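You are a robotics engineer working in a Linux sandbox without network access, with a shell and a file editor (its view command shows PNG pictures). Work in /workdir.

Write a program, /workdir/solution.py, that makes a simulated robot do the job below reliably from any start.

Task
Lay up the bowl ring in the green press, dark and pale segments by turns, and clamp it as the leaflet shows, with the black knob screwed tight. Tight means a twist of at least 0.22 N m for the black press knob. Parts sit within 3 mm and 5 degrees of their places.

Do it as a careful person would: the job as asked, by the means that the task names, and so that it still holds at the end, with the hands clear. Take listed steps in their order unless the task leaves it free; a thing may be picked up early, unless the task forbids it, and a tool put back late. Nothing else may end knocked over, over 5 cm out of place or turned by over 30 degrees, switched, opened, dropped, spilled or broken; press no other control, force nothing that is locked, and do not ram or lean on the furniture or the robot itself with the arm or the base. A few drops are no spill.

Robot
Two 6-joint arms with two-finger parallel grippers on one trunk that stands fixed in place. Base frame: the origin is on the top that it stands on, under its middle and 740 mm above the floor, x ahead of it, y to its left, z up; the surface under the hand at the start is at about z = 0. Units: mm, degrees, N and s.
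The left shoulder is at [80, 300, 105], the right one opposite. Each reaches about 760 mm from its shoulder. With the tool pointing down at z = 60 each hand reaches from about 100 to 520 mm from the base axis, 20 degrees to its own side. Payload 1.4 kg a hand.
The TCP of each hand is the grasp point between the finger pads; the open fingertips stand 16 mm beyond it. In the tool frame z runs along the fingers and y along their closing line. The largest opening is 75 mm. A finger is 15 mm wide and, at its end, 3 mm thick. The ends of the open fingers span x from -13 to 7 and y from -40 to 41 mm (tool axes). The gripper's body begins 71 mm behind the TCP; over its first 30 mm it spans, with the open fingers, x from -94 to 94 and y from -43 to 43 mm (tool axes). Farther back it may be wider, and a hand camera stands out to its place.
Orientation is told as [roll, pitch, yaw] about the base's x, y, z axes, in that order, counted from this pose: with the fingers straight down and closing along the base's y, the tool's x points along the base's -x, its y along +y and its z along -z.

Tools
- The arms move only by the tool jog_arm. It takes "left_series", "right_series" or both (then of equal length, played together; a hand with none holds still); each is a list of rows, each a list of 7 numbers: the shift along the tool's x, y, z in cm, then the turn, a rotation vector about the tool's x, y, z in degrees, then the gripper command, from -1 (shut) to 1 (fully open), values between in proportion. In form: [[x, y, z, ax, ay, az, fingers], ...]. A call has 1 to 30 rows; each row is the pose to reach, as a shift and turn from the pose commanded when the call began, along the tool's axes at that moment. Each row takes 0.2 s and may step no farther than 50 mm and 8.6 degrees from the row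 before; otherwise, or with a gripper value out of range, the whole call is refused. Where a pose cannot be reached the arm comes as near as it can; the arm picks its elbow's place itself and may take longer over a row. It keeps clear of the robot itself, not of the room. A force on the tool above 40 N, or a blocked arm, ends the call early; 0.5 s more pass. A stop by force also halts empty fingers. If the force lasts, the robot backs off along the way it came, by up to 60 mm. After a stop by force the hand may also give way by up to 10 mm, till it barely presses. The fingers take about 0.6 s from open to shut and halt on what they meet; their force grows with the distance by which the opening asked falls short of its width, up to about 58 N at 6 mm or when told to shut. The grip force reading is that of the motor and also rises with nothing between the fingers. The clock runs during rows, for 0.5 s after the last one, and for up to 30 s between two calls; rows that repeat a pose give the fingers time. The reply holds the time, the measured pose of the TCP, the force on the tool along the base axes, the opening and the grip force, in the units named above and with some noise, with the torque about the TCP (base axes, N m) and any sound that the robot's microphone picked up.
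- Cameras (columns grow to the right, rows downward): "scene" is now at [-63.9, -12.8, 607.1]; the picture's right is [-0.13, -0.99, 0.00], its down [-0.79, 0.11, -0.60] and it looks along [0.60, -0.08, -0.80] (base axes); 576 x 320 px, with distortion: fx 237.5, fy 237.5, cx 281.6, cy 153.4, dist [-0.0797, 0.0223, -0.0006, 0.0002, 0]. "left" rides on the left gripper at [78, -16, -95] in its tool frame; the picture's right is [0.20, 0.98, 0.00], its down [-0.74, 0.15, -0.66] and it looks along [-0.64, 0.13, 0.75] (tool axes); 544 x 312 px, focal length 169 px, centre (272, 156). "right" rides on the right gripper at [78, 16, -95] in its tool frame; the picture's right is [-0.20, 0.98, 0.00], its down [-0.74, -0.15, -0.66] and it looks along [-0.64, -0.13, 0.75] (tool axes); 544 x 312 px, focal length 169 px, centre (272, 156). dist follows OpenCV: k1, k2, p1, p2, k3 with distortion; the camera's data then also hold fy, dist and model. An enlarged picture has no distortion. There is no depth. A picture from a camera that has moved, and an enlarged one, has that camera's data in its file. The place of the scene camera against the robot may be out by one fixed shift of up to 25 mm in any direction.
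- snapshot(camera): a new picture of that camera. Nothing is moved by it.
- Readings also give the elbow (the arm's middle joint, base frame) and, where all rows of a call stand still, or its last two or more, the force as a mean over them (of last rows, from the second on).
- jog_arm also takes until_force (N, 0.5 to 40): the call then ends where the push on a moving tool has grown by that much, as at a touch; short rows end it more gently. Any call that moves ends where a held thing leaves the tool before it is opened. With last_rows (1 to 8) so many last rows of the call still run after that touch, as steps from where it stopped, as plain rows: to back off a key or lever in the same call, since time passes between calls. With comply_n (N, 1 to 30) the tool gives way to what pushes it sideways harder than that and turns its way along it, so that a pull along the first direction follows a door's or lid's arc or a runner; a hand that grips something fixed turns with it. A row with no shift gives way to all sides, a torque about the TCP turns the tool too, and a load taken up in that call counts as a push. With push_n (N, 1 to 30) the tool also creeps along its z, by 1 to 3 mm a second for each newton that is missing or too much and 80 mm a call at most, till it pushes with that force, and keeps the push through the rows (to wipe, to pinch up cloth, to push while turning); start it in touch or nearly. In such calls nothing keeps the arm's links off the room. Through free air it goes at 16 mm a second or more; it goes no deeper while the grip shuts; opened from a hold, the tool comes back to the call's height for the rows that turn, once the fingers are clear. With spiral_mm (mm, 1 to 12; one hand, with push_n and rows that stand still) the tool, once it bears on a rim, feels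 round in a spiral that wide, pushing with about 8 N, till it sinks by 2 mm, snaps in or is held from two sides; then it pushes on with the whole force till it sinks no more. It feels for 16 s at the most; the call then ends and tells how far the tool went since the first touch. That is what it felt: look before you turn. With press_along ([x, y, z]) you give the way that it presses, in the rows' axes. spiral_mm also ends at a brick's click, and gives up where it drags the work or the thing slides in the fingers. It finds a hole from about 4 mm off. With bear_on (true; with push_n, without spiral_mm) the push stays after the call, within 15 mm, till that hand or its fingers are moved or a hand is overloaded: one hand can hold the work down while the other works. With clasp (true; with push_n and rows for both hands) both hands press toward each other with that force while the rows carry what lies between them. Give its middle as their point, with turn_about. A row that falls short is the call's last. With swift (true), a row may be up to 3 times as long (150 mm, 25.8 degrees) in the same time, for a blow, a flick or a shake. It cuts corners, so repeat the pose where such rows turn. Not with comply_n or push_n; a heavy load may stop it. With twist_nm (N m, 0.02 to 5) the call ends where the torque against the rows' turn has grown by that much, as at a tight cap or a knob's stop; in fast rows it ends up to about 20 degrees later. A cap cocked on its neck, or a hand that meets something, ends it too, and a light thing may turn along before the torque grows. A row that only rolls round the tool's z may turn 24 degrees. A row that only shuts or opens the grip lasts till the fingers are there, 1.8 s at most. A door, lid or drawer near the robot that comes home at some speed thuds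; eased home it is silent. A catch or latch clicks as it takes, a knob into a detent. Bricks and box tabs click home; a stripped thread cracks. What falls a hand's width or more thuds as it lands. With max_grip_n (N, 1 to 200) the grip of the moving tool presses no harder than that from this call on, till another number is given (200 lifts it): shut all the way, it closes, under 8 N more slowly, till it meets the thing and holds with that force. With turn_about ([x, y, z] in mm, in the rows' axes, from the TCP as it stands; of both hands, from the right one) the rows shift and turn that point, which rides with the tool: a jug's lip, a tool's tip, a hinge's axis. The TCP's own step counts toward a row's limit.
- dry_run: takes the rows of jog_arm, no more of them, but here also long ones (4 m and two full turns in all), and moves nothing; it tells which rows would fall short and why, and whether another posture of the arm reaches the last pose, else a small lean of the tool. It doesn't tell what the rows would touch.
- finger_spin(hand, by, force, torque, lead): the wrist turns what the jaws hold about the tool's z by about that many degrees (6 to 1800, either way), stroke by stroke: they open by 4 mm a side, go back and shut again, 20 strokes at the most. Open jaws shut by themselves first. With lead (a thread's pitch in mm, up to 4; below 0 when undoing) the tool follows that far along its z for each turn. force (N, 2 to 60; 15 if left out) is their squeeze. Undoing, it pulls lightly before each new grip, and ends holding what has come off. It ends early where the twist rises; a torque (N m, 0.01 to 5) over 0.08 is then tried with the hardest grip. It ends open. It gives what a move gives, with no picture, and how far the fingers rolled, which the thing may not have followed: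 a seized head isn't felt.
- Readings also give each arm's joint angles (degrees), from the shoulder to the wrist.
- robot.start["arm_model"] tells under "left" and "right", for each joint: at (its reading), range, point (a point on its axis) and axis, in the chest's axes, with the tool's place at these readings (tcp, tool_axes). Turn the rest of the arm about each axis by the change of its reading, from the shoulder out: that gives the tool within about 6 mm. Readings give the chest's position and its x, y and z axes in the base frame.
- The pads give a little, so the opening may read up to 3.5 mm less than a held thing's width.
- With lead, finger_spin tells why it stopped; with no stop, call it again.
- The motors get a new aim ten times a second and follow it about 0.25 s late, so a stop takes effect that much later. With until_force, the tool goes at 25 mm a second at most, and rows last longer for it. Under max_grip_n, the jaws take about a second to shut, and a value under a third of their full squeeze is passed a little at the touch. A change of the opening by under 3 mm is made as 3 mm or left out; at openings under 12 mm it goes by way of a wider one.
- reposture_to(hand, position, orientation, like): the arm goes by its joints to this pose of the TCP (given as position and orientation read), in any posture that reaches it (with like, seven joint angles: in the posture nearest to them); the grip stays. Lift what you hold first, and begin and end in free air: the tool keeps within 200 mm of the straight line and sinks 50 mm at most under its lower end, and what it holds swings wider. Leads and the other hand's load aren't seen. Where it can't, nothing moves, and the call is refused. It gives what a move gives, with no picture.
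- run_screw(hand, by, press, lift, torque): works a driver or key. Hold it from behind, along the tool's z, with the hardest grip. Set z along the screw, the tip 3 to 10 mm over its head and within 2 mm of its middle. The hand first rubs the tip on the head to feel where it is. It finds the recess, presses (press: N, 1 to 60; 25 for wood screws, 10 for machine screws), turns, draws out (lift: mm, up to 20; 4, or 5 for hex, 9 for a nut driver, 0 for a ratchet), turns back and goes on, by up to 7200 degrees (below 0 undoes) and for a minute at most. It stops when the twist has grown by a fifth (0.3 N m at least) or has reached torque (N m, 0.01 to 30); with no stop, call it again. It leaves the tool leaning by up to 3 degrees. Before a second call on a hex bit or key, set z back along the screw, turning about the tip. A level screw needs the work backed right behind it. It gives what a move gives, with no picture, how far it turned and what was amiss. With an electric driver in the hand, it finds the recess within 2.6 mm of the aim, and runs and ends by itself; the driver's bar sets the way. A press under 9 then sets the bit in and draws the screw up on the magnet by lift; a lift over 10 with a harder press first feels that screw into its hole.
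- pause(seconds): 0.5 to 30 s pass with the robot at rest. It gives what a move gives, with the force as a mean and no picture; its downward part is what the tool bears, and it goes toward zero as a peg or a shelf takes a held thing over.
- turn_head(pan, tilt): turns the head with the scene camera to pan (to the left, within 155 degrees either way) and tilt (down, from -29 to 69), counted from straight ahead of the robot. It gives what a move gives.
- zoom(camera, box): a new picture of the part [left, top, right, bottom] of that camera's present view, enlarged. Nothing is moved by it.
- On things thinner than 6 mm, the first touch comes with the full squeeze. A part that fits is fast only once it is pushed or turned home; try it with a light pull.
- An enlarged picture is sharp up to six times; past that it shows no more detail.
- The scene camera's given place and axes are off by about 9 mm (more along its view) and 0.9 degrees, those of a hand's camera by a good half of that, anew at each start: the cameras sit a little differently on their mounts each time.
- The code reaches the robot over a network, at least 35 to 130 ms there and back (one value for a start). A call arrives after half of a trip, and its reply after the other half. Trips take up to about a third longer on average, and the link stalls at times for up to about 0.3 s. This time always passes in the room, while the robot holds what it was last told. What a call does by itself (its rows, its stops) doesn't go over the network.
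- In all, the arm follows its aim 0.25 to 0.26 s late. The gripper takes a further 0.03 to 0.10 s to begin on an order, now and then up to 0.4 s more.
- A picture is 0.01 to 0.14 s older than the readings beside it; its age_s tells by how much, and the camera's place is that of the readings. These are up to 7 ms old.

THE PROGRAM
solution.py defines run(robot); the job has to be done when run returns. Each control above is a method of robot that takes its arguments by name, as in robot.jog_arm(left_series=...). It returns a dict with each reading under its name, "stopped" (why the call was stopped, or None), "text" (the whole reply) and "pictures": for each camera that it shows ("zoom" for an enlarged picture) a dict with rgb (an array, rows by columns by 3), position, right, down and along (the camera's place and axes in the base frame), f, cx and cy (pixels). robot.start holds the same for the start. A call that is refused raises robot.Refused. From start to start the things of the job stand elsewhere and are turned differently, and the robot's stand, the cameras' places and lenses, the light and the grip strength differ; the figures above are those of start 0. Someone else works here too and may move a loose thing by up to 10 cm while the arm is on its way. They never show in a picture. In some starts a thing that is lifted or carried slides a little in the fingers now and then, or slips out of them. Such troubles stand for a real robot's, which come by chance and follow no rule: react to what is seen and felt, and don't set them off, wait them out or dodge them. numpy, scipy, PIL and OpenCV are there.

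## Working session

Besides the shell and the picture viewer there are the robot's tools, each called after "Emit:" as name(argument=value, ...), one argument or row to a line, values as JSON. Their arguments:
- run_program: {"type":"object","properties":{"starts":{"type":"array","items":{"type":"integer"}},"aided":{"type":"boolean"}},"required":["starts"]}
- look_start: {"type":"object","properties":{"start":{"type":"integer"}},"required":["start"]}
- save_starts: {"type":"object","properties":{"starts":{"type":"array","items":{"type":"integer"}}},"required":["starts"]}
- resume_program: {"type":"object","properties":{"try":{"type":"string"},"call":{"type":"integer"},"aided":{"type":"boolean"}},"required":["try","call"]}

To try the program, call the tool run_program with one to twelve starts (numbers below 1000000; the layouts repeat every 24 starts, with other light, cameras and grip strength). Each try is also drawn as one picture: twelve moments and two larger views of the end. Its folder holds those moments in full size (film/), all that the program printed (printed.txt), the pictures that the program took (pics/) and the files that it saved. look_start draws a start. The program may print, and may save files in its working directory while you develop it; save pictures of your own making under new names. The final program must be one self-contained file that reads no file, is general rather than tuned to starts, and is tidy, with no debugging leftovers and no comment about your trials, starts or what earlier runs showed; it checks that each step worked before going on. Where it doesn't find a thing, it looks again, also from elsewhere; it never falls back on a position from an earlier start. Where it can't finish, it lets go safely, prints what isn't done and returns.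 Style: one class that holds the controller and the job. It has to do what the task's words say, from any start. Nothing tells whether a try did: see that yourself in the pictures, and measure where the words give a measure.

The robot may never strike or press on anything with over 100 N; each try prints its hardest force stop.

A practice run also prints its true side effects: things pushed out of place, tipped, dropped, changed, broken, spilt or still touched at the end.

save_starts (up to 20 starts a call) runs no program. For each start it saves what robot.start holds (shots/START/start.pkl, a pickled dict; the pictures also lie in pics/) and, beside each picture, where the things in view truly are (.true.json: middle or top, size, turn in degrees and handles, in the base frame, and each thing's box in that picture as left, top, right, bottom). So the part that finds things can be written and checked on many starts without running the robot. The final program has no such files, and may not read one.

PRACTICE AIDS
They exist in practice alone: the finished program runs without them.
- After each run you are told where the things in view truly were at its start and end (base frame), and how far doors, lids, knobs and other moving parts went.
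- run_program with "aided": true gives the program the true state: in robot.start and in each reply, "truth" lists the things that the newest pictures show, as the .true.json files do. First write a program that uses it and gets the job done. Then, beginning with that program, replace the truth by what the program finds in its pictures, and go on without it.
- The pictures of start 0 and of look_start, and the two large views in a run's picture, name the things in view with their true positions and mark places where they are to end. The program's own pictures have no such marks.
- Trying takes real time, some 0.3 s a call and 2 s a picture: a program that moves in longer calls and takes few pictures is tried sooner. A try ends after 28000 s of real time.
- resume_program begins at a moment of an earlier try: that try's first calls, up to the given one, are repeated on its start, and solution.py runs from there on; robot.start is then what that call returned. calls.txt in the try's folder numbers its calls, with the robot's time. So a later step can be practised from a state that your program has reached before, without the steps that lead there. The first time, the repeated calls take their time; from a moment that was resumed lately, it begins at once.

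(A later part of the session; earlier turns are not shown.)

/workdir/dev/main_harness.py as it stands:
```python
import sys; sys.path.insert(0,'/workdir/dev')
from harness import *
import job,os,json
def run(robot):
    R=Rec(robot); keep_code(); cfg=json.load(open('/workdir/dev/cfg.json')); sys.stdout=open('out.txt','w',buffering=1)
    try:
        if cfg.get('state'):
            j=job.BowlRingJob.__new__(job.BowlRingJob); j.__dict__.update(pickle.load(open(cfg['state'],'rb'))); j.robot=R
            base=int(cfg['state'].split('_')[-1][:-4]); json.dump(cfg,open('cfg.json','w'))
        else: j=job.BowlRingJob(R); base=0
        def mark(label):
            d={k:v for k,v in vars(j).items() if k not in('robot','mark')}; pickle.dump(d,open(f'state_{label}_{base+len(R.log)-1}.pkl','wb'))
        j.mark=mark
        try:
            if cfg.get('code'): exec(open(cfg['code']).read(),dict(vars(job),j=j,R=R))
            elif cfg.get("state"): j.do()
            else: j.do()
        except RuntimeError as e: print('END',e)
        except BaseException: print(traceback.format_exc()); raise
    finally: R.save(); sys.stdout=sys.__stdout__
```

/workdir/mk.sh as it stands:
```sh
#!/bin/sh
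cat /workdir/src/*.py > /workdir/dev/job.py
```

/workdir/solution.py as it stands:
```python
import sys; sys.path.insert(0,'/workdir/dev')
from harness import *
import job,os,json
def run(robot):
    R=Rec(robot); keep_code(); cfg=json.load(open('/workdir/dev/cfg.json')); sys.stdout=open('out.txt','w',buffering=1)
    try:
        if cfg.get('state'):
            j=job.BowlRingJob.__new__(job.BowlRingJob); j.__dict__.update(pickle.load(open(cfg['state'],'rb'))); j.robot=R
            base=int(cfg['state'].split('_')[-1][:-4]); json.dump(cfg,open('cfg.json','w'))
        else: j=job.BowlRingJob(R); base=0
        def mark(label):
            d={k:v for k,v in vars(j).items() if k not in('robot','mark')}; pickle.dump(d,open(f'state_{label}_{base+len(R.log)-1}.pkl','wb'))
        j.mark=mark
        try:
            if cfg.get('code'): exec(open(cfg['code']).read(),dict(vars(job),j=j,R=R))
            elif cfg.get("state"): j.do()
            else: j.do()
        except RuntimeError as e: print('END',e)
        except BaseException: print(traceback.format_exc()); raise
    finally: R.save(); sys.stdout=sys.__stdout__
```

```bash
cd /workdir && sed -n 290,530p src/50_class.py
```

```text
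        half = size / 2 * np.clip((np.ptp(pixels, axis=0) / size).max(), 1 / 6, 0.98)
        middle = np.clip((pixels.min(0) + pixels.max(0)) / 2, half, size - half)
        box = np.round(np.r_[middle - half, middle + half]).astype(int).tolist()
        return self.robot.zoom(camera=camera, box=box)['pictures']['zoom']

    def _scene_view(self, points):
        picture = self._zoom('scene', self.head.fix @ self.head.T, points)
        view = make_view(picture, self.head.fix @ camera_pose(picture), self.white['scene'])
        for arm in self.arms:
            chain = np.array([SHOULDER[arm.side] * [1, 1, 0], SHOULDER[arm.side], arm.elbow,
                              *moved(self._tool(arm), np.array([WRIST, -30 * Z]))])
            links = [(ends[:, None] + cylinder(40, -40, 40, 15, 8)).reshape(-1, 3) for ends in np.stack([chain[:-1], chain[1:]], 1)]
            view.free &= 1 - fill(np.zeros_like(view.free), [project(view, link) for link in links])
        return view

    def _hand_view(self, arm, points):
        """A picture of these points from the hand's camera, with its fingers masked."""
        mount = nudged(arm.mount, arm.model[6:12])
        picture = self._zoom(arm.side, self._tool(arm) @ mount, points)
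        arm.joints = inverse(arm.side, camera_pose(picture) @ inv(arm.mount))
        view = make_view(picture, self._tool(arm) @ mount, self.white[arm.side])
        view.mount = mount
        view.blockers = [(FINGER, self._tool(arm) @ finger) for finger in finger_poses(arm.opening)]
        width = int(view.f / 45) * 2 + 1
        view.free = 1 - cv2.dilate(silhouette(view, view.blockers), np.ones((width, width), np.uint8))
        return view

    @staticmethod
    def _around(middle, radius):
        return middle + np.c_[polygon(radius, 12), np.zeros(12)]

    def _turn_head(self, pan, tilt):
        self.robot.turn_head(pan=float(pan), tilt=float(tilt))
        self.robot.pause(seconds=0.5)
        picture = self.robot.snapshot(camera='scene')['pictures']['scene']
        self.head = Record(T=camera_pose(picture), fix=np.eye(4))

    def _find_board(self):
        """Find the press and its board with the scene camera, and level that camera on the board."""
        for arm in self.arms:
            self._park(arm)
        for pan in (0, -30, 30):
            self._turn_head(pan, 52)
            view = self._scene_view(self._around(np.array([380, 0, 0]), 900))
            green, points = from_above(view, colour_map(view, 'press'), (380, 0), (700, 1500), 4, PRESS_FLOOR)
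            disc = cv2.getStructuringElement(cv2.MORPH_ELLIPSE, (45, 45)).astype(np.float32)
            cover = cv2.filter2D(green, -1, disc / disc.sum())
            if cover.max() > 0.7:
                press = points[cover > cover.max() - 0.03].mean(0)
                toward = press - self.head.T[:3, 3]
                self._turn_head(np.degrees(np.arctan2(toward[1], toward[0])), 52)
                if self._level_on_board(press * [1, 1, 0]):
                    return
        raise RuntimeError('the press and its board were not found')

    def _level_on_board(self, press):
        view = self._scene_view(press + np.array([[x, y, 0] for x in (-230, 280) for y in (-430, 430)]))
        blue, points = from_above(view, colour_map(view, 'board'), press, (700, 1100), 3, BOARD_TOP)
        mask = cv2.morphologyEx((blue > 0.5).astype(np.uint8), cv2.MORPH_OPEN, np.ones((3, 3), np.uint8))
        count, labels = cv2.connectedComponents(cv2.morphologyEx(mask, cv2.MORPH_CLOSE, np.ones((7, 7), np.uint8)))
        if count < 2:
            return False
        middle, size, angle = cv2.minAreaRect(points[labels == np.bincount(labels[labels > 0]).argmax(), :2].astype(np.float32))
        guess = shift([*middle, 0]) @ turn(((angle + 90 * (size[0] > size[1]) + 90) % 180 - 90) * Z)
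        spread = [20, 20, 20, 1.5, 1.5, 3]
        fit = fit_pose(view, BOARD, guess, spread, [20, 10, 4], colour_map(view, 'board'))
        fit = fit_pose(view, BOARD, guess, spread, [3, 2.5], start=fit.T)
        if fit.support < 0.5:
            return False
        self.board = shift(fit.T[:3, 3] * [1, 1, 0]) @ turn(turn_vector(fit.T)[2] * Z)
        self.head.fix = self.board @ inv(fit.T)
        press = moved(self.head.fix, press[None])[0] * [1, 1, 0]
        view = self._scene_view(self._around(press + 40 * Z, 150))
        fits = [self._fit_press(view, shift(press) @ turn(yaw * Z), [15, 15, 2, 0.3, 0.3, 6], 30) for yaw in (0, -12, 12)]
        fit = max(fits, key=lambda result: result.support)
        self.press = shift(fit.T[:3, 3] * [1, 1, 0]) @ turn(turn_vector(fit.T)[2] * Z)
        return fit.support > 0.4

    def _balance_colours(self):
        """Take each camera's white from the bare table round the board, as it showed at the start."""
        for name, picture in self.lenses.items():
            view = make_view(picture, camera_pose(picture), 0)
            pixels = np.stack(np.meshgrid(*map(np.arange, view.size)), -1)
            local = moved(inv(self.board), point_at(view, pixels, 0))[..., :2]
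            beyond = (abs(local) - BOARD_SIZE / 2).max(-1)
            bare = (beyond > 45) & (beyond < 220) & (local[..., 0] < BOARD_SIZE[0] / 2 + 50) & (view.grey > 80)
            if bare.sum() > 500:
                self.white[name] = white_point(picture['rgb'], bare)

    def _fit_press(self, view, guess, spread, error):
        """Fit the press to a picture in which it may be off by `error` mm: its green outline, then its edges.

        Once the ring is laid and hides much of the press, the edges of what lies in it count too.
        """
        mm = view.f / norm(guess[:3, 3] - view.T[:3, 3])
        laid = self.ring_checked and not self._missing('pale') and not self._missing('dark')
        contents = [(OPAQUE[part.kind], part.T) for part in self.placed]
        if laid:
            press = make_press([moved(inv(self.press) @ T, piece) for solid, T in contents for piece in solid.pieces])
        else:
            press, view = PRESS, Record(**vars(view) | {'blockers': view.blockers + contents})
        searches = [search * mm for search in (40, 20, 8, 3) if 4 * laid < search < 2 * error]
        start = fit_pose(view, PRESS_BASE, guess, spread, searches, colour_map(view, 'press')).T
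        return fit_pose(view, press, guess, spread, [max(3, 3 * mm), max(3, 1.5 * mm), 2.5, 2.5], start=start)

    def _sight_press(self, arm, view, error=4):
        """Correct the arm and the view by where the press shows. Tells whether it showed well enough."""
        fit = self._fit_press(view, self.press, [error] * 3 + [min(3, error / 4)] * 3, error)
        if fit.support < 0.45 or fit.count < 60:
            return False
        correction = self.press @ inv(fit.T)
        lever = np.eye(6)
        lever[:3, 3:] = np.radians(np.cross(np.eye(3), view.T[:3, 3] - fit.T[:3, 3])).T
        view.T = correction @ view.T
        view.blockers = [(solid, correction @ T) for solid, T in view.blockers]
        self._learn(arm, view.T, 4 * lever @ inv(fit.information) @ lever.T)
        return True

    def _viewpoints(self, arm, target, distance, margin):
        """The joint angles from which the hand's camera has a point in plain view, the most upright first."""
        ray = unit(arm.mount[:3, 2] - 0.2 * arm.mount[:3, 1])
        attitudes = np.array([lean @ spin @ pose(DOWN) for lean in leanings([15, 30, 45], 8) for spin in spins(360, 30)])
        tools = shift(target) @ attitudes @ shift(-arm.mount[:3, 3] - distance * ray)
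        joints = self._joints_for(arm, tools)
        steep = tilt(-attitudes[:, :3, :3] @ ray)
        return [joints[i] for i in np.flatnonzero((leeway(joints) > 2) & (steep < 62))
                if self._room(arm, tools[i], 75) > margin]

    def _calibrate(self, arm):
        """Look at the press from several sides, which tells the errors of the arm and its camera."""
        target = self.press[:3, 3] + PRESS_FLOOR * Z
        for _ in range(10):
            if len(arm.sightings) >= (6 if arm is self.main else 4):
                return
            first = not arm.sightings
            for distance in (300, 360, 420) if first else (215, 270, 330, 400):
                choices = np.array(self._viewpoints(arm, target, distance, 35 if first else 25))
                if len(choices) > 8:
                    break
            been = np.array([sighting[0] for sighting in arm.sightings] + [arm.joints])
            novelty = norm((choices[:, None] - been) * [1, 1, 1, 1, 1.5, 0.5], axis=2).min(1)
            effort = abs(choices - arm.joints).max(1)
            arm.grip = 75.0
            self._travel(arm, choices[np.argmax(np.minimum(novelty, 45) - 0.1 * effort - first * abs(choices[:, 5]))], hold=4)
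            error = 50 if first else 20 if len(arm.sightings) < 3 else 10
            self._sight_press(arm, self._hand_view(arm, self._around(target, PRESS_RADIUS + 1.3 * error)), error)
        raise RuntimeError(f'the {arm.side} hand could not make out the press')

    def _in_press(self, point):
        return norm(point[:2] - self.press[:2, 3]) < PRESS_RADIUS

    def _ground(self, point):
        """The height of the table, the board or the press under a point."""
        if self._in_press(point):
            return PRESS_FLOOR + STEP_HEIGHT
        return BOARD_TOP * (abs(moved(inv(self.board), point[None])[0, :2]) < BOARD_SIZE / 2).all()

    def _missing(self, kind):
        return (5 if SOLIDS[kind] is SEGMENT else 1) - sum(part.kind == kind for part in self.placed)

    @staticmethod
    def _cover(view, part, width):
        """Leave the pixels of a known part, and some round them, out of the search."""
        outline = silhouette(view, [(OPAQUE[part.kind], part.T)])
        view.free &= 1 - cv2.dilate(outline, np.ones((width, width), np.uint8))

    @staticmethod
    def _shows(view, part):
        """Whether a part should be well in view, if it is where it is thought to be."""
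        outline = silhouette(view, [(SOLIDS[part.kind], part.T)])
        pixel = project(view, part.T[None, :3, 3])[0]
        return (abs(pixel - view.size / 2) < view.size * 0.4).all() and view.free[outline > 0].mean() > 0.7

    def _spots(self, view, kind, middle, size):
        """Yield the points at which a picture has patches of a kind's colour that nothing explains yet."""
        blur, least = {'plate': (30, 0.7), 'collar': (5, 0.55)}.get(kind, (7, 0.55))
        _, points = from_above(view, view.grey, middle, np.add(size, 4 * blur), 2, 24)
        local = moved(inv(self.board), points)[..., :2]
        allowed = (abs(points - middle)[..., :2] < np.array(size) / 2).all(-1) & (local[..., 0] < BOARD_SIZE[0] / 2 + 35)
        if kind == 'plate':
            allowed &= (abs(local) < BOARD_SIZE / 2 - 20).all(-1)
        for _ in range(8):
            cover = from_above(view, colour_map(view, kind) * view.free, middle, np.add(size, 4 * blur), 2, 24)[0]
            cover = cv2.GaussianBlur(cover, (0, 0), blur / 2) * allowed
            if cover.max() < least:
                return
            peak = points.reshape(-1, 3)[cover.argmax()]
            spot = points[(cover > 0.93 * cover.max()) & (norm(points - peak, axis=2) < 3 * blur)].mean(0)
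            allowed &= norm(points - spot, axis=2) > 3 * blur
            height = self._ground(spot) + {'plate': 18, 'collar': 6}.get(kind, 12)
            yield point_at(view, project(view, spot[None]), height)[0]

    def _search(self, view, middle, size, kinds, close):
        """Renew the list of loose parts in a patch of the table. `close` is true for a hand's view."""
        def note(kind, fit):
            self.loose = [part for part in self.loose if part.kind != kind or norm(part.T[:3, 3] - fit.T[:3, 3]) > 16]
            self.loose.append(Record(kind=kind, T=fit.T, merit=fit.merit, seen=close))
            self._cover(view, self.loose[-1], 3)

        view.blockers += [(BOARD, self.board @ shift(-Z))]
        if self._in_press(middle):
            view.blockers += [(PRESS, self.press)] + [(OPAQUE[part.kind], part.T) for part in self.placed]
        due = [part for part in self.loose if part.kind in kinds and self._shows(view, part)
               and (abs(part.T[:2, 3] - middle[:2]) < np.array(size) / 2).all()]
        self.loose = [part for part in self.loose if not any(part is other for other in due)]
        for part in self.placed + self.loose:
            self._cover(view, part, 7)
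        for part in due:
            if part.seen or part.kind not in ('collar', 'knob'):  # from afar, their attitudes are in doubt
                fit = refit(view, part.kind, part.T)
                if fit.merit > GOOD_MERIT[part.kind] + 0.1:
                    note(part.kind, fit)
        for kind in filter(self._missing, kinds):
            for spot in self._spots(view, kind, middle, size):
                fit = best_pose(view, kind, spot)
                if fit.merit > GOOD_MERIT[kind] - 0.15 and fit.overlap > 0.4:
                    note(kind, fit)

    def _survey(self):
        """Find the loose parts with the scene camera, both arms out of its way."""
        for arm in self.arms:
            self._park(arm)
        self.loose = []
        size = np.array([245, 460])
        for x, y in np.ndindex(2, 2):
            middle = self.board[:3, 3] + [(x - 0.5) * size[0] - 30, (y - 0.5) * size[1], 0]
            corners = middle + np.array([[u, v, 20] for u in (-1, 1) for v in (-1, 1)]) * [*(size / 2 + 45), 1]
            self._search(self._scene_view(corners), middle, size + 10, SOLIDS, close=False)

    def _inspect(self, arm, middle, radius, kind):
        """Renew the loose parts round a point from where the hand now is."""
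        view = self._hand_view(arm, self._around(middle, radius + 15))
        if arm.load:
            self._cover(view, Record(kind=arm.load.kind, T=self._tool(arm) @ arm.load.held), 25)
        kinds = [other for other in SOLIDS if other != 'plate' or kind == 'plate']
        self._search(view, middle, (2 * radius,) * 2, kinds, close=True)
```

```bash
cd /workdir && cat src/60_plan.py
```

```text
    # --------------------------------------------------------------------------------- planning

    @staticmethod
    def _strain(joints):
        """A cost for postures near the end of a joint's range, stretched or swung far round; infinite out of range."""
        room = leeway(joints)
        excess = np.maximum(0, [(7 - room) / 4, (52 - joints[..., 2]) / 7, (abs(joints[..., 0]) - 58) / 7])
        return np.where(room > 0.5, (excess ** 2).sum(0), np.inf)

    def _pick_costs(self, ways, joints):
        """What each grip costs at its joint angles. One like an earlier try is dearer."""
        costs = ways.cost + self._strain(joints)
        for tool in self.tried:
            costs = costs + 5 * np.exp(-((difference(ways.tool, tool) / 14) ** 2).sum(1))
        return costs

    def _pick_check(self, arm, ways):
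        """A function that tells for a grip's number how wide to open, and what its tightness costs."""
        known = {}

        def check(i):
            if i not in known:
                known[i] = None, np.inf
                for gap, cost in ((18, 0), (10, 1.5)):
                    room = min(self._room(arm, ways.tool[i] @ shift(-back * Z), ways.width[i] + gap) for back in (0, 12))
                    cost += max(0, 3 - room) / 2 + 8 * max(0, 1 - room)
                    if room > -1.5 and cost < known[i][1]:
                        known[i] = ways.width[i] + gap, cost
                    if room > 1:
                        break
            return known[i]

        return check

    @staticmethod
    def _cheapest(costs, extra_cost):
        """The index and cost of the best choice, where a further cost is dear to work out."""
        best, patience = (None, np.inf), 400
        for flat in np.argsort(costs, axis=None)[:8000]:
            index = np.unravel_index(flat, costs.shape)
            patience -= best[0] is not None
            if not (patience and costs[index] < best[1] - 0.2):
                break
            cost = costs[index] + extra_cost(*index)
            best = (index, cost) if cost < best[1] else best
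        return best

    def _tools_at(self, kind, place, held):
        """The tool's poses that have a held part at its place: one for each way the part fits there."""
        ways = [np.eye(4), turn(180 * X)] if SOLIDS[kind] is SEGMENT else spins(360, 15)
        tools = np.array([place @ way @ inv(held) for way in ways])
        if kind == 'collar':
            tools = np.where(tools[..., 2:3, 2:3] > 0, place @ turn(180 * X) @ inv(place) @ tools, tools)
        return tools

    def _place_costs(self, arm, kind, tools):
        """What it costs to reach the tool's poses at a place, and the way there from above."""
        rise = 12 if SOLIDS[kind] is SEGMENT else STUD_TOP + 12 - self._stack_height()
        costs = sum(self._strain(self._joints_for(arm, shift(up * Z) @ tools)) for up in (0, rise))
        return costs + (tilt(-tools[..., :3, 2]) / (8 if kind == 'knob' else 25)) ** 2

    def _plan_direct(self, arm, part, places):
        """The best grip in which an arm can take a part straight to one of the places, or None."""
        ways = grips(part.kind, part.T)
        pick_joints = self._joints_for(arm, ways.tool)
        pick_costs = self._pick_costs(ways, pick_joints)
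        use = np.flatnonzero(ways.final & np.isfinite(pick_costs))
        places = [place for place in places if all(norm((other.T - place)[:2, 3]) > 30 for other in self.loose if other is not part)]
        if not len(use) or not places:
            return None
        tools = np.array([self._tools_at(part.kind, place, ways.held[use]) for place in places])
        wrist = self._joints_for(arm, tools)[..., 5] - pick_joints[use, 5]
        here = abs(pick_joints[use] - arm.joints).max(1) * (not arm.parked)
        costs = pick_costs[use] + self._place_costs(arm, part.kind, tools) + (abs(wrist) + here) / 250
        check = self._pick_check(arm, ways)

        def tightness(place, way, i):
            cost = check(use[i])[1]
            room = self._room(arm, tools[place, way, i], ways.width[use[i]] + 6, ignore=part) if cost < np.inf else 0
            return cost + (max(0, 3 - room) if room > 1 else np.inf)

        index, cost = self._cheapest(costs, tightness)
        if index is None:
            return None
        i = use[index[2]]
        return Record(arm=arm, part=part, tool=ways.tool[i], held=ways.held[i], width=ways.width[i],
                      opening=check(i)[0], place=places[index[0]], cost=cost)

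    def _free_spots(self, part):
        """Some well spread points on the board where a part can be set down, handy for the main arm."""
        radius = SOLIDS[part.kind].radius
        x, y = (np.arange(-half, half, 15) for half in BOARD_SIZE / 2 - radius - 12)
        points = moved(self.board, np.stack(np.broadcast_arrays(x[:, None], y, BOARD_TOP), -1).reshape(-1, 3))
        others = [(other.T, SOLIDS[other.kind].radius) for other in self.loose if other is not part]
        if part.kind != 'plate' and self.plate_rest is not None:
            others.append((self.plate_rest, 60))
        gap = np.min([norm(points[:, :2] - T[:2, 3], axis=1) - size - radius
                      for T, size in others + [(self.press, PRESS_RADIUS)]], 0)
        reach = norm(points[:, :2] - SHOULDER[self.main.side][:2], axis=1)
        costs = (np.maximum(0, 40 - gap) / 15) ** 2 + (np.maximum(0, abs(reach - 320) - 90) / 40) ** 2 \
            + norm(points - part.T[:3, 3], axis=1) / 400 + np.where(gap < 4, np.inf, 0)
        spots = []
        while len(spots) < 12 and costs.min() < np.inf:
            spots.append((points[costs.argmin()], costs.min()))
            costs[norm(points - spots[-1][0], axis=1) < 50] = np.inf
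        return spots

    def _rest_tools(self, arm, part, held):
        """For each way of holding a part, the poses of the tool that set it down on free spots, with
        their costs and the poses in which the part then comes to rest: arrays by grip and choice."""
        solid, spots = SOLIDS[part.kind], self._free_spots(part)
        attitudes, bonus, limits = map(np.array, zip(*resting_attitudes(part.kind, part.T)))
        tools = attitudes[:, None] @ inv(held)
        slant = tilt(-tools[..., :3, 2])
        lean = np.clip((slant - 20) * 0.7, 0, limits[:, None])  # the part falls the rest of the way
        costs = bonus[:, None] + 1.5 * (lean / (limits[:, None] + 1)) ** 2 + ((slant - lean) / 30) ** 2
        costs[slant - lean > 65] = np.inf
        best = costs.argmin(0), np.arange(len(held))
        costs = costs[best]
        leaning = turn(lean[best][:, None] * unit(np.cross(Z, tools[best][:, :3, 2]))) @ attitudes[best[0]]
        stand, final = (shift(np.outer([-lowest(solid, T) for T in poses], Z)) @ poses
                        for poses in (leaning, attitudes[best[0]]))
        bases = np.array([shift(spot) @ spin for spot, _ in spots for spin in spins(360, 15)]).reshape(-1, 4, 4)
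        tools, final = bases @ (stand @ inv(held))[:, None], bases @ final[:, None]
        costs = costs[:, None] + np.repeat([cost for _, cost in spots], 24) + self._strain(self._joints_for(arm, tools))
        if solid is SEGMENT:  # lying across the main arm's reach, it can be taken either way round
            costs += 4 * (final[..., :2, 1] * unit(final[..., :2, 3] - SHOULDER[self.main.side][:2])).sum(-1) ** 2
        return tools, costs, final

    def _plan_rest(self, arm, part, held, widths, costs, wrists):
        """Among several grips, each with its cost so far and its wrist angle, the best to set a part down
        from: its number, the tool's pose there, the pose in which the part comes to rest, and the cost."""
        tools, rest_costs, final = self._rest_tools(arm, part, held)
        costs = costs[:, None] + rest_costs + abs(self._joints_for(arm, tools)[..., 5] - wrists[:, None]) / 250

        def tightness(i, choice):
            room = self._room(arm, tools[i, choice], widths[i] + 7, ignore=part)
            return max(0, 4 - room) / 2 if room > -2 else np.inf

        index, cost = self._cheapest(costs, tightness)
        return index and (index[0], tools[index], final[index], cost)

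    def _plan_transfer(self, arm, part):
        """The best way for an arm to set a part down upright and handy, or nearer to that, or None."""
        ways = grips(part.kind, part.T)
        pick_joints = self._joints_for(arm, ways.tool)
        pick_costs = self._pick_costs(ways, pick_joints) + abs(pick_joints - arm.joints).max(1) / 100 * (not arm.parked)
        check = self._pick_check(arm, ways)
        possible = (i for i in np.argsort(pick_costs)[:1500] if pick_costs[i] < np.inf and check(i)[0])
        use = np.array(list(islice(possible, 250)), int)
        rest = len(use) and self._plan_rest(arm, part, ways.held[use], ways.width[use],
                                            pick_costs[use] + [check(i)[1] for i in use], pick_joints[use, 5])
        if not rest:
            return None
        i = use[rest[0]]
        return Record(arm=arm, part=part, tool=ways.tool[i], held=ways.held[i], width=ways.width[i],
                      opening=check(i)[0], place=None, cost=rest[3] + 6 + 2 * self.transfers)

    def _plan(self, parts, places, looks):
        """What to do next: take one of the parts to a place or, if none can go there yet, rearrange one.

        The more looks the hand over the parts has had at them, the dearer is a change of hands.
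        """
        plans = [plan for part in parts if (plan := self._plan_direct(self.main, part, places))]
        if not plans or min(plan.cost for plan in plans) > 7 + 2 * self.transfers:
            for part in parts:
                for arm in self.arms:
                    if plan := self._plan_transfer(arm, part):
                        plan.cost += 1.5 * (arm is not self.main) + (0.5 + 2 * looks ** 2) * arm.parked
                        plans.append(plan)
        return min(plans, key=lambda plan: plan.cost, default=None)

    def _stack_height(self):
        """The top of what lies in the press."""
        return PRESS_FLOOR + 22 + sum({'plate': 24, 'collar': 10}.get(part.kind, 0) for part in self.placed)

    def _places(self, kind):
        """The free places for a kind of part. Dark segments take every other side of the decagon."""
        if SOLIDS[kind] is not SEGMENT:
            return [self.press @ shift((self._stack_height() - lowest(SOLIDS[kind], np.eye(4))) * Z)]
        places = [self.press @ turn(36 * side * Z) @ shift([RING_RADIUS, 0, PRESS_FLOOR + 11])
                  for side in range(kind == 'pale', 10, 2)]
        return [place for place in places if all(norm(place[:3, 3] - part.T[:3, 3]) > 15 for part in self.placed)]
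```

```bash
cd /workdir && sed -n 1,220p src/70_job.py
```

```text
    # --------------------------------------------------------------------------------- handling

    def _candidates(self, kind):
        """The likeliest loose parts of a kind, no more than are still wanted."""
        return sorted((part for part in self.loose if part.kind == kind), key=lambda part: -part.merit)[:self._missing(kind)]

    def _look_at(self, arm, point, radius, kind):
        """Renew the loose parts round a point with a hand's camera, if the arm can get a view of it."""
        for distance in (230, 300, 380):
            choices = np.array(self._viewpoints(arm, point, distance, 30))
            if len(choices):
                slant = tilt(unit((self._tool(arm, choices) @ arm.mount)[:, :3, 3] - point))
                arm.grip = 75.0
                self._travel(arm, choices[np.argmin(slant + 0.3 * abs(choices - arm.joints).max(1))], hold=4)
                self._inspect(arm, point, radius, kind)
                return

    def _find(self, kind):
        """Loose parts of a kind. If none is known, look with the scene camera and then with the hands."""
        for offset in (0, -35):
            if not self._candidates(kind):
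                self._survey()
            patches = [self.board[:3, 3] + [x + offset, y + offset, 20] for x in (-140, 90) for y in (-340, -110, 110, 340)]
            for patch in sorted(patches, key=lambda patch: -abs(patch[1])):
                if not self._candidates(kind):
                    arm = min(self.arms, key=lambda arm: norm(SHOULDER[arm.side] - patch) - 150 * (arm is self.main))
                    self._calibrate(arm)
                    self._look_at(arm, patch, 130, kind)
        if not self._candidates(kind):
            raise RuntimeError(f'no {NAMES[kind]} was found')
        return self._candidates(kind)

    def _approach(self, kind):
        """Choose a part and a grip and bring the hand over it. The plan rests on a look from there."""
        parts, watcher = self._find(kind), None
        for looks in range(5):
            plan = self._plan(parts, self._places(kind), looks)
            if plan is None:
                self.loose = [part for part in self.loose if not any(part is other for other in parts)]
                raise InterruptedError(f'no way to take the {NAMES[kind]} as it was seen')
            arm, spot = plan.arm, plan.part.T[:3, 3]
            if len(arm.sightings) < 4:
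                self._calibrate(arm)
                return self._approach(kind)
            hover = self._raised(arm, plan.tool, 30, back=25)
            if arm is watcher and abs(hover - arm.joints).max() < 12 * looks ** 2:
                return plan
            arm.grip = 75.0
            self._travel(arm, hover, hold=3)
            if plan.part.seen and self._in_press(spot):  # measured against the press already
                self._sight_press(arm, self._press_view(arm))
                return plan
            arm.fix = np.eye(4)
            self._inspect(arm, spot, SOLIDS[kind].radius + 30, kind)
            parts = [part for part in self.loose if part.kind == kind and part.seen and norm(part.T[:3, 3] - spot) < 35]
            if not parts:
                self.loose = [part for part in self.loose if part is not plan.part]
                self.tried.append(plan.tool)
                self._look_at(arm, spot, 130, kind)
                raise InterruptedError(f'the {NAMES[kind]} is not where it was')
            watcher = arm
        raise InterruptedError(f'no steady view of the {NAMES[kind]}')

    def _take(self, plan):
        """Pinch a part as planned and lift it."""
        arm, tip = plan.arm, shift(TIP * Z)
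        before = self._raised(arm, plan.tool, 6, back=20)
        arm.grip = min(75.0, plan.opening)
        self.tried.append(plan.tool)
        self._travel(arm, before, hold=1)
        self._settle(arm, self._tool(arm, before), tip, (3, 6, 3), tries=3)
        self._glide(arm, plan.tool, hold=1)
        self._settle(arm, plan.tool, tip, (1.6, 1.6, 2), tries=6)
        miss = difference(plan.tool @ tip, self._tool(arm) @ tip)
        print('  take', plan.part.kind, plan.width, miss)
        self.loose = [part for part in self.loose if part is not plan.part]
        if norm(miss[:2]) < 4 and -4 < miss[2] < 7:
            self._set_grip(arm, 0, rows=4)
        if abs(arm.opening - plan.width + 1.5) > 4.5 or arm.grip:
            print('  opening', arm.opening)
            self._let_go(arm, plan.opening)
            self._look_at(arm, plan.part.T[:3, 3], 130, plan.part.kind)
            raise InterruptedError(f'the fingers missed the {NAMES[plan.part.kind]}')
        off = difference(inv(self._tool(arm)) @ plan.tool @ plan.held, plan.held) * [1, 0, 1, 0, 1, 0]
        arm.load = Record(kind=plan.part.kind, T=plan.part.T, width=arm.opening, held=nudged(plan.held, off))
        if plan.part.kind == 'plate' and self.plate_rest is None:
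            self.plate_rest = plan.part.T
        self._glide(arm, shift(30 * Z) @ self._tool(arm))
        self._check_load(arm)

    @staticmethod
    def _check_load(arm):
        if arm.opening < arm.load.width - 6:
            raise InterruptedError(f'the {NAMES[arm.load.kind]} slipped out of the fingers')

    def _let_go(self, arm, opening):
        """Take the strain off, open the fingers and draw them away."""
        arm.load = None
        self._steer(arm, [arm.joints])
        self._set_grip(arm, opening)
        tool = self._tool(arm)
        if abs(tool[2, 1]) > 0.5:  # one finger lies under the part
            self._glide(arm, shift(-25 * unit(tool[:3, 2] * [1, 1, 0]) - 2 * Z) @ tool)
        self._glide(arm, shift(22 * Z) @ self._tool(arm) @ shift(-8 * Z))

    def _sight_load(self, arm):
        """Measure how the part sits in the fingers. Returns its pose as the camera has it."""
        self._check_load(arm)
        load = arm.load
        middle = (self._tool(arm) @ load.held)[:3, 3]
        view = self._hand_view(arm, np.vstack([self._around(middle + up * Z, SOLIDS[load.kind].radius + 4) for up in (-10, 10)]))
        tool = self._tool(arm)
        fit = fit_held(view, load.kind, tool, load.held)
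        print('  load', load.kind, round(fit.support, 2), fit.count, difference(inv(tool) @ fit.T, load.held))
        if fit.support < 0.5:
            raise InterruptedError(f'the {NAMES[load.kind]} does not sit in the fingers as it should')
        load.held = inv(tool) @ fit.T
        return inv(view.T) @ fit.T

    def _press_view(self, arm):
        centre = self.press[:3, 3]
        return self._hand_view(arm, np.vstack([self._around(centre + PRESS_FLOOR * Z, PRESS_RADIUS), centre + (STUD_TOP + 8) * Z]))

    def _sight_both(self, arm):
        """Measure the load and the press from one stand of the hand, so that its own errors cancel."""
        in_camera = self._sight_load(arm)
        view = self._press_view(arm)
        view.blockers.append((OPAQUE[arm.load.kind], view.T @ in_camera))
        before = view.T
        seen = self._sight_press(arm, view)
        print('  press', seen, difference(view.T, before))
        arm.load.held = nudged(arm.mount, arm.model[6:12]) @ in_camera

    def _set_down(self, arm):
        """Put the load on a free spot of the board, after a look at that spot."""
        load, looked_at = arm.load, None
        for _ in range(4):
            rest = self._plan_rest(arm, load, load.held[None], [load.width], np.zeros(1), arm.joints[5:])
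            if not rest:
                raise RuntimeError(f'there is no room to set the {NAMES[load.kind]} down')
            _, tool, final, _ = rest
            if looked_at is not None and norm(final[:3, 3] - looked_at) < 25:
                break
            self._travel(arm, self._raised(arm, tool, 55), hold=3)
            self._check_load(arm)
            looked_at = final[:3, 3]
            self._inspect(arm, looked_at, SOLIDS[load.kind].radius + 50, None)
        with suppress(InterruptedError):
            self._sight_load(arm)
        _, tool, final, _ = self._plan_rest(arm, load, load.held[None], [load.width], np.zeros(1), arm.joints[5:]) or rest
        self._travel(arm, self._raised(arm, tool, 18))
        self._glide(arm, shift(3 * Z) @ tool, hold=1)
        self._lean(arm, min(self._tool(arm)[2, 3] - tool[2, 3], 8) + 8)
        print('  down', difference(tool, self._tool(arm)), round(tilt(-tool[:3, 2])))
        self._check_load(arm)
        if self._tool(arm)[2, 3] > tool[2, 3] + 11:
            raise InterruptedError('something lies in the way')
        self._let_go(arm, load.width + (11 if abs(tool[2, 1]) > 0.5 else 16))
        self.loose.append(Record(kind=load.kind, T=final, merit=GOOD_MERIT[load.kind], seen=False))
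        self.transfers += 1

    def _lean(self, arm, depth, aside=np.zeros(3)):
        """Aim the load so much lower by the shoulder, and aside by the wrist. What it meets holds it back softly."""
        J = jacobian(lambda q: self._tool(arm, q) @ arm.load.held, arm.joints)[[0, 1, 5], 3:]
        change = np.r_[0, 0, 0, solve(J.T @ J + 0.05 * np.eye(3), J.T @ aside)] + self._dip(arm, self._tool(arm), depth)
        lead = self._friction(arm, arm.joints) * np.sign(change) * ramp(abs(change), 0.1, 0.25)
        self._steer(arm, [arm.joints + change + lead], hold=1)

    def _goal(self, arm, place):
        """The tool's pose that has the load at a place, as it now sits in the fingers."""
        kind, held = arm.load.kind, arm.load.held
        tools = self._tools_at(kind, place, held)
        joints = self._joints_for(arm, tools)
        costs = self._place_costs(arm, kind, tools) + abs(joints[:, 5] - arm.joints[5]) / 100
        index, _ = self._cheapest(costs, lambda i: 0 if self._room(arm, tools[i], arm.load.width + 6) > -1 else np.inf)
        if index is None:
            raise InterruptedError(f'the {NAMES[kind]} cannot go to its place in this grip')
        return tools[index]

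    def _seat(self, arm, place):
        """Seat the segment in the hand in the press's trough.

        It comes down just inside its place, on the low inner step, and slides outward till it drops
        in against the higher rim. Between neighbours it first comes in from outside, like a wedge.
        """
        outward, load = place[:3, 0], arm.load
        between = any(norm((part.T - place)[:2, 3]) < 55 for part in self.placed + self.loose)

        def miss(label=None):
            error = difference(self._tool(arm) @ load.held, goal @ load.held)
            if label:
                print('   ', label, error[:3] @ place[:3, :3], error[3:] @ place[:3, :3])
            return error[:3] @ place[:3, :3]

        for allowed in (1.4, 1.4, 2.2):
            self._travel(arm, self._raised(arm, shift(18 * between * outward) @ self._goal(arm, place), 32), hold=4)
            self._sight_both(arm)
            goal = self._goal(arm, place)
            inside = self._tool(arm, self._joints_for(arm, shift(2 * Z - 0.6 * outward) @ goal) + self._dip(arm, goal, -6))
            if between:
                self._settle(arm, shift(18 * outward + 24 * Z) @ inside, load.held, (2.5, 8, 2), tries=3)
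                self._glide(arm, shift(18 * outward) @ inside, hold=1)
                self._settle(arm, shift(18 * outward) @ inside, load.held, (1.5, 1.5, 1.2), tries=4)
            if not between or miss()[2] < 13:
                self._glide(arm, inside, hold=1)
                self._settle(arm, inside, load.held, (0.8 if between else 0.6, 2, 1), tries=4 if between else 6)
                self._lean(arm, min(miss('inside')[2], 11) + 2.5)
                for push in (4, 9, 14, -6, 14):
                    out, aside, up = miss()
                    if up > 7:
                        break
                    self._lean(arm, up + 2, (push - out) * outward - aside * place[:3, 1])
                    if miss('after')[2] < 1.4 and push > 0:
                        break
            self._check_load(arm)
            if miss()[2] < allowed:
                break
            self._glide(arm, shift(30 * Z) @ self._tool(arm))
        else:
            self.ring_checked = False
```

```bash
cd /workdir && sed -n 220,440p src/70_job.py; cat dev/sm.sh; cat dev/harness.py; cat dev/cfg.json
```

```text
            self.ring_checked = False
            raise InterruptedError('the segment does not go down into the trough')
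        self._let_go(arm, 32)
        self._note_placed(load.kind, place)
        self.ring_checked = bool(self._missing(load.kind))

    def _note_placed(self, kind, place):
        self.placed.append(Record(kind=kind, T=place))
        self.transfers, self.tried = 0, []

    def _review(self):
        """Look at the ring from three sides. Segments that do not sit in the trough count as loose again."""
        arm, target, views, been = self.main, self.press[:3, 3] + PRESS_FLOOR * Z, [], [Z]
        arm.grip = 75.0
        choices = np.array([joints for distance in (220, 280) for joints in self._viewpoints(arm, target, distance, 25)])
        sides = (self._tool(arm, choices) @ arm.mount)[:, :3, 3] - target
        for _ in range(3):
            novelty = norm(unit(sides)[:, None] - been, axis=2).min(1).clip(0, 0.75)
            best = np.argmax(novelty - abs(choices - arm.joints).max(1) / 1000 - norm(sides, axis=1) / 600)
            been.append(unit(sides[best]))
            self._travel(arm, choices[best], hold=4)
            view = self._press_view(arm)
            if self._sight_press(arm, view):
                view.blockers += [(PRESS, self.press)] + [(SEGMENT, part.T) for part in self.placed]
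                views.append(view)
        print('  views', len(views), np.array(been[1:]).ravel())
        if len(views) < 2:
            raise InterruptedError('the ring could not be made out')
        seated = []
        for part in self.placed:
            others = [Record(**vars(view) | {'blockers': [b for b in view.blockers if b[1] is not part.T]}) for view in views]
            fit = fit_pose(others, SEGMENT, part.T, [2, 2, 2, 6, 6, 4], [6, 3, 2.5, 2.5])
            error = difference(fit.T, part.T)
            print('  review', part.kind, round(fit.support, 2), fit.count, error[:3] @ part.T[:3, :3], error[3:] @ part.T[:3, :3])
            if fit.support > 0.6 and norm(error[:2]) < 2.8 and error[2] < 1.3 and norm(error[3:]) < 3.5:
                seated.append(part)
            else:
                print('  FLAGGED')
                self.loose.append(Record(kind=part.kind, T=fit.T, merit=2, seen=fit.support > 0.6))
        self.placed, self.ring_checked = seated, True

    def _find_stud(self, arm, place):
        """Set the hole of the part in the hand on the stud's tip. Returns the pose in which it is to end.

        The joints have more play than the hole has round the tip, so the last word is the camera's.
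        """
        load, top = arm.load, self._stack_height()
        self._travel(arm, self._raised(arm, shift((STUD_TOP + 8 - top) * Z) @ self._goal(arm, place), 12), hold=4)
        self._sight_both(arm)
        seat = self._goal(arm, place) @ load.held
        mouth = inv(seat) @ shift([*place[:2, 3], top])

        def miss():
            return (self._tool(arm) @ load.held @ mouth)[:3, 3] - [*place[:2, 3], STUD_TOP]

        self._glide(arm, shift((STUD_TOP + 5 - top) * Z) @ seat @ inv(load.held), hold=1)
        for aside in np.vstack([[0, 0], [0, 0], polygon(1.4, 4), polygon(2.4, 6, 30)]):
            for _ in range(4):
                above = shift([*aside, STUD_TOP + 4 - top]) @ seat @ inv(load.held)
                self._settle(arm, above, load.held @ mouth, (0.4, 2, 5), tries=5)
                before = miss()
                self._sight_both(arm)
                print('    aimed', aside, before, miss())
                if norm(miss()[:2] - aside) < 0.7:
                    break
            self._lean(arm, miss()[2] + 7)
            print('    leaned', miss())
            if miss()[2] < -2.5:
                return seat
            self._lean(arm, -4)
        raise InterruptedError(f'the {NAMES[load.kind]} did not find the stud')

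    def _thread(self, arm, place):
        """Slide the plate or the collar in the hand down the stud."""
        load, seat = arm.load, self._find_stud(arm, place)
        for depth in (1, 6, 12):
            self._glide(arm, shift(-depth * Z) @ seat @ inv(load.held), hold=1)
            self._lean(arm, 5)
            self._check_load(arm)
            print('    lowered', difference(self._tool(arm) @ load.held, seat))
            if (self._tool(arm) @ load.held)[2, 3] < seat[2, 3] + 6:
                break
        else:
            self._glide(arm, shift((STUD_TOP + 8 - self._stack_height()) * Z) @ seat @ inv(load.held))
            raise InterruptedError(f'the {NAMES[load.kind]} does not slide down the stud')
        self._let_go(arm, load.width + 16)
        self._note_placed(load.kind, place)
        self._glide(arm, shift(25 * Z) @ self._tool(arm))

    def _swing(self, arm, height, way):
        """The joint angles that swing the hand round the stud, clockwise for way 1, in steps of
        7.5 degrees and as far as they go. The knob in its grip is at the given height."""
        knob = self._tool(arm) @ arm.load.held
        yaws = np.degrees(np.arctan2(knob[1, 0], knob[0, 0])) - way * 7.5 * np.arange(33)
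        joints = self._joints_for(arm, shift([*self.press[:2, 3], height]) @ turn(np.outer(yaws, Z)) @ inv(arm.load.held))
        return joints[:1 + np.cumprod(leeway(joints[1:]) > -1).sum()]

    def _stroke(self, arm, height):
        """Turn the knob in the fingers as far as the wrist goes, or till it is tight. Returns the angle.

        The twist is read at rest, between short moves.
        """
        path, start = self._swing(arm, height, 1)[1:], self._tool(arm)
        while len(path) and arm.twist < TIGHTENING:
            steps = 6 if arm.twist < 0.17 else 2
            self._follow(arm, path[:steps])
            path = path[steps:]
        return (30 - difference(self._tool(arm), start)[5]) % 360 - 30

    def _screw(self, arm, place):
        """Screw down the knob, which the hand holds on the stud's tip, stroke by stroke."""
        load, travel, turned = arm.load, THREAD_TOP - self._stack_height(), 0
        load.held = load.held @ turn(np.degrees(np.arctan2(-load.held[1, 0], load.held[1, 1])) * Z)
        for _ in range(70):
            height = place[2, 3] + max(0, travel - THREAD_PITCH * turned / 360)
            try:
                turned += self._stroke(arm, height - (3 if turned < 400 else 1))
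                print('    stroke', round(turned), arm.twist, arm.joints, arm.opening, self.robot.t)
                if arm.twist >= TIGHTENING:
                    break
                self._set_grip(arm, 68)
                load.held = pose(DOWN, [-6, 0, 1])
                back = self._swing(arm, height, -1)
                self._follow(arm, back[:1 + (len(back) - 1) // 8 * 8], hold=1)  # its six lobes repeat every 8 steps
                self._set_grip(arm, 0, rows=2)
            except InterruptedError as trouble:
                print(f'Turning on: {trouble}.')
                self._get_in_step(arm)
        tight = arm.twist >= TIGHTENING
        self._let_go(arm, 68)
        self._glide(arm, shift(25 * Z) @ self._tool(arm))
        if not tight or turned < 0.7 * 360 * travel / THREAD_PITCH:
            raise RuntimeError('the knob did not screw down tight')
        self._note_placed('knob', place)

    def _empty_hand(self, arm):
        """Set down what a hand still holds, or look for what it has lost."""
        if arm.load:
            self._get_in_step(arm)
            self._set_grip(arm, 0)
            if arm.opening > arm.load.width - 6:
                self._glide(arm, shift(30 * Z) @ self._tool(arm))
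                self._set_down(arm)
            else:
                self._let_go(arm, 20)
                self._survey()

    def _lower_load(self, arm):
        """The last resort: lower what a hand still holds onto what lies under it, and let go."""
        if arm.load:
            self._get_in_step(arm)
            T = self._tool(arm) @ arm.load.held
            self._glide(arm, shift((self._ground(T[:3, 3]) - lowest(SOLIDS[arm.load.kind], T)) * Z) @ self._tool(arm))
            self._let_go(arm, arm.load.width + 16)

    def mark(self, label):
        pass

    def _step(self, kind):
        """Bring one part of a kind to its place, or into a better position for that."""
        for arm in self.arms:
            self._empty_hand(arm)
        if self.main is None:
            self._find_board()
            self._balance_colours()
            self.main = min(self.arms, key=lambda arm: norm(SHOULDER[arm.side][:2] - self.press[:2, 3]))
            self._survey()
        self._calibrate(self.main)
        if not self.ring_checked:
            self._review()
            return
        plan = self._approach(kind)
        print(kind, plan.arm.side, plan.part.T[:3, 3].round(), 'direct' if plan.place is not None else 'transfer', round(plan.cost, 1), round(tilt(-plan.tool[:3, 2])), getattr(self.robot, 't', 0))
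        self._take(plan)
        if plan.place is None:
            self._set_down(plan.arm)
        elif SOLIDS[kind] is SEGMENT:
            self._seat(plan.arm, plan.place)
        elif kind == 'knob':
            self._find_stud(plan.arm, plan.place)
            self.mark('onknob')
            self._screw(plan.arm, plan.place)
        else:
            self._thread(plan.arm, plan.place)

    def _assemble(self):
        """Bring the parts to their places in the leaflet's order."""
        for _ in range(45):
            kind = next(filter(self._missing, SOLIDS), None)
            if kind is None:
                return
            try:
                self.mark(kind)
                self._step(kind)
            except (InterruptedError, self.robot.Refused) as trouble:
                print(f'Starting this step afresh: {trouble}.')
        raise RuntimeError('too many steps went amiss')

    def do(self):
        try:
            self._assemble()
        except RuntimeError as trouble:
            print(f'Giving up: {trouble}.')
        for arm in self.arms:
            for step in (self._empty_hand, self._lower_load, self._park):
                with suppress(RuntimeError, InterruptedError, self.robot.Refused):
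                    step(arm)
        undone = [f'{self._missing(kind)} x {NAMES[kind]}' for kind in SOLIDS if self._missing(kind)]
        print('Not done: ' + ', '.join(undone) + '.' if undone else 'The ring is laid up and clamped.')


def run(robot):
    BowlRingJob(robot).do()
#!/bin/sh
# summary of a run: troubles only, with the step before
for d in /workdir/runs/$1_start*; do echo "== $(basename $d) $(grep -cE '^(dark|pale|plate|collar|knob) ' $d/out.txt) picks, $(grep -c ' transfer ' $d/out.txt) transfers"
grep -E "^(dark|pale|plate|collar|knob|Starting|Giving|Not done|The ring|Turning|Trace)|FLAG" $d/out.txt | grep -B1 -E "^(Starting|Giving|Not done|The ring|Turning|Trace)|FLAG" | grep -v '^--' | cut -c1-150 | uniq -c | head -${2:-24}; done
"""dev harness: records every call, so that a run can be replayed offline"""
import sys,pickle,time,traceback; sys.path.insert(0,'/workdir/dev')
import numpy as np
np.set_printoptions(precision=1,suppress=True,linewidth=200)
class Rec:
    def __init__(s,robot): s._r=robot; s.start=robot.start; s.Refused=robot.Refused; s.log=[('start',{},robot.start)]; s.t=0; s.truth=robot.start.get('truth')
    def __getattr__(s,name):
        def f(**k):
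            r=getattr(s._r,name)(**k); s.log.append((name,k,r)); s.t=r.get('t',s.t); s.truth=r.get('truth',s.truth); return r
        return f
    def save(s): pickle.dump(s.log,open('log.pkl','wb'))
class Done(BaseException): pass
class Replay:
    class Refused(Exception): pass
    def __init__(s,run):
        import glob; s.log=pickle.load(open(glob.glob(f'/workdir/runs/{run}*/log.pkl')[0],'rb')); s.start=s.log[0][2]; s.i=0; s.t=0; s.truth=s.start.get('truth')
    def __getattr__(s,name):
        def f(**k):
            s.i+=1
            if s.i>=len(s.log) or s.log[s.i][0]!=name: raise Done(f'{s.i} {name}')
            r=s.log[s.i][2]; s.t=r.get('t',s.t); s.truth=r.get('truth',s.truth); return r
        return f
def keep_code():
    import shutil; shutil.copy('/workdir/dev/job.py','job_used.py')
def load_code(run):
    import glob,importlib.util
    sp=importlib.util.spec_from_file_location('job',glob.glob(f'/workdir/runs/{run}*/job_used.py')[0]); m=importlib.util.module_from_spec(sp); sys.modules['job']=m; sp.loader.exec_module(m); return m
{}
```

```bash
cd /workdir && ./mk.sh && cp dev/main_harness.py solution.py
```

```text
(no output)
```

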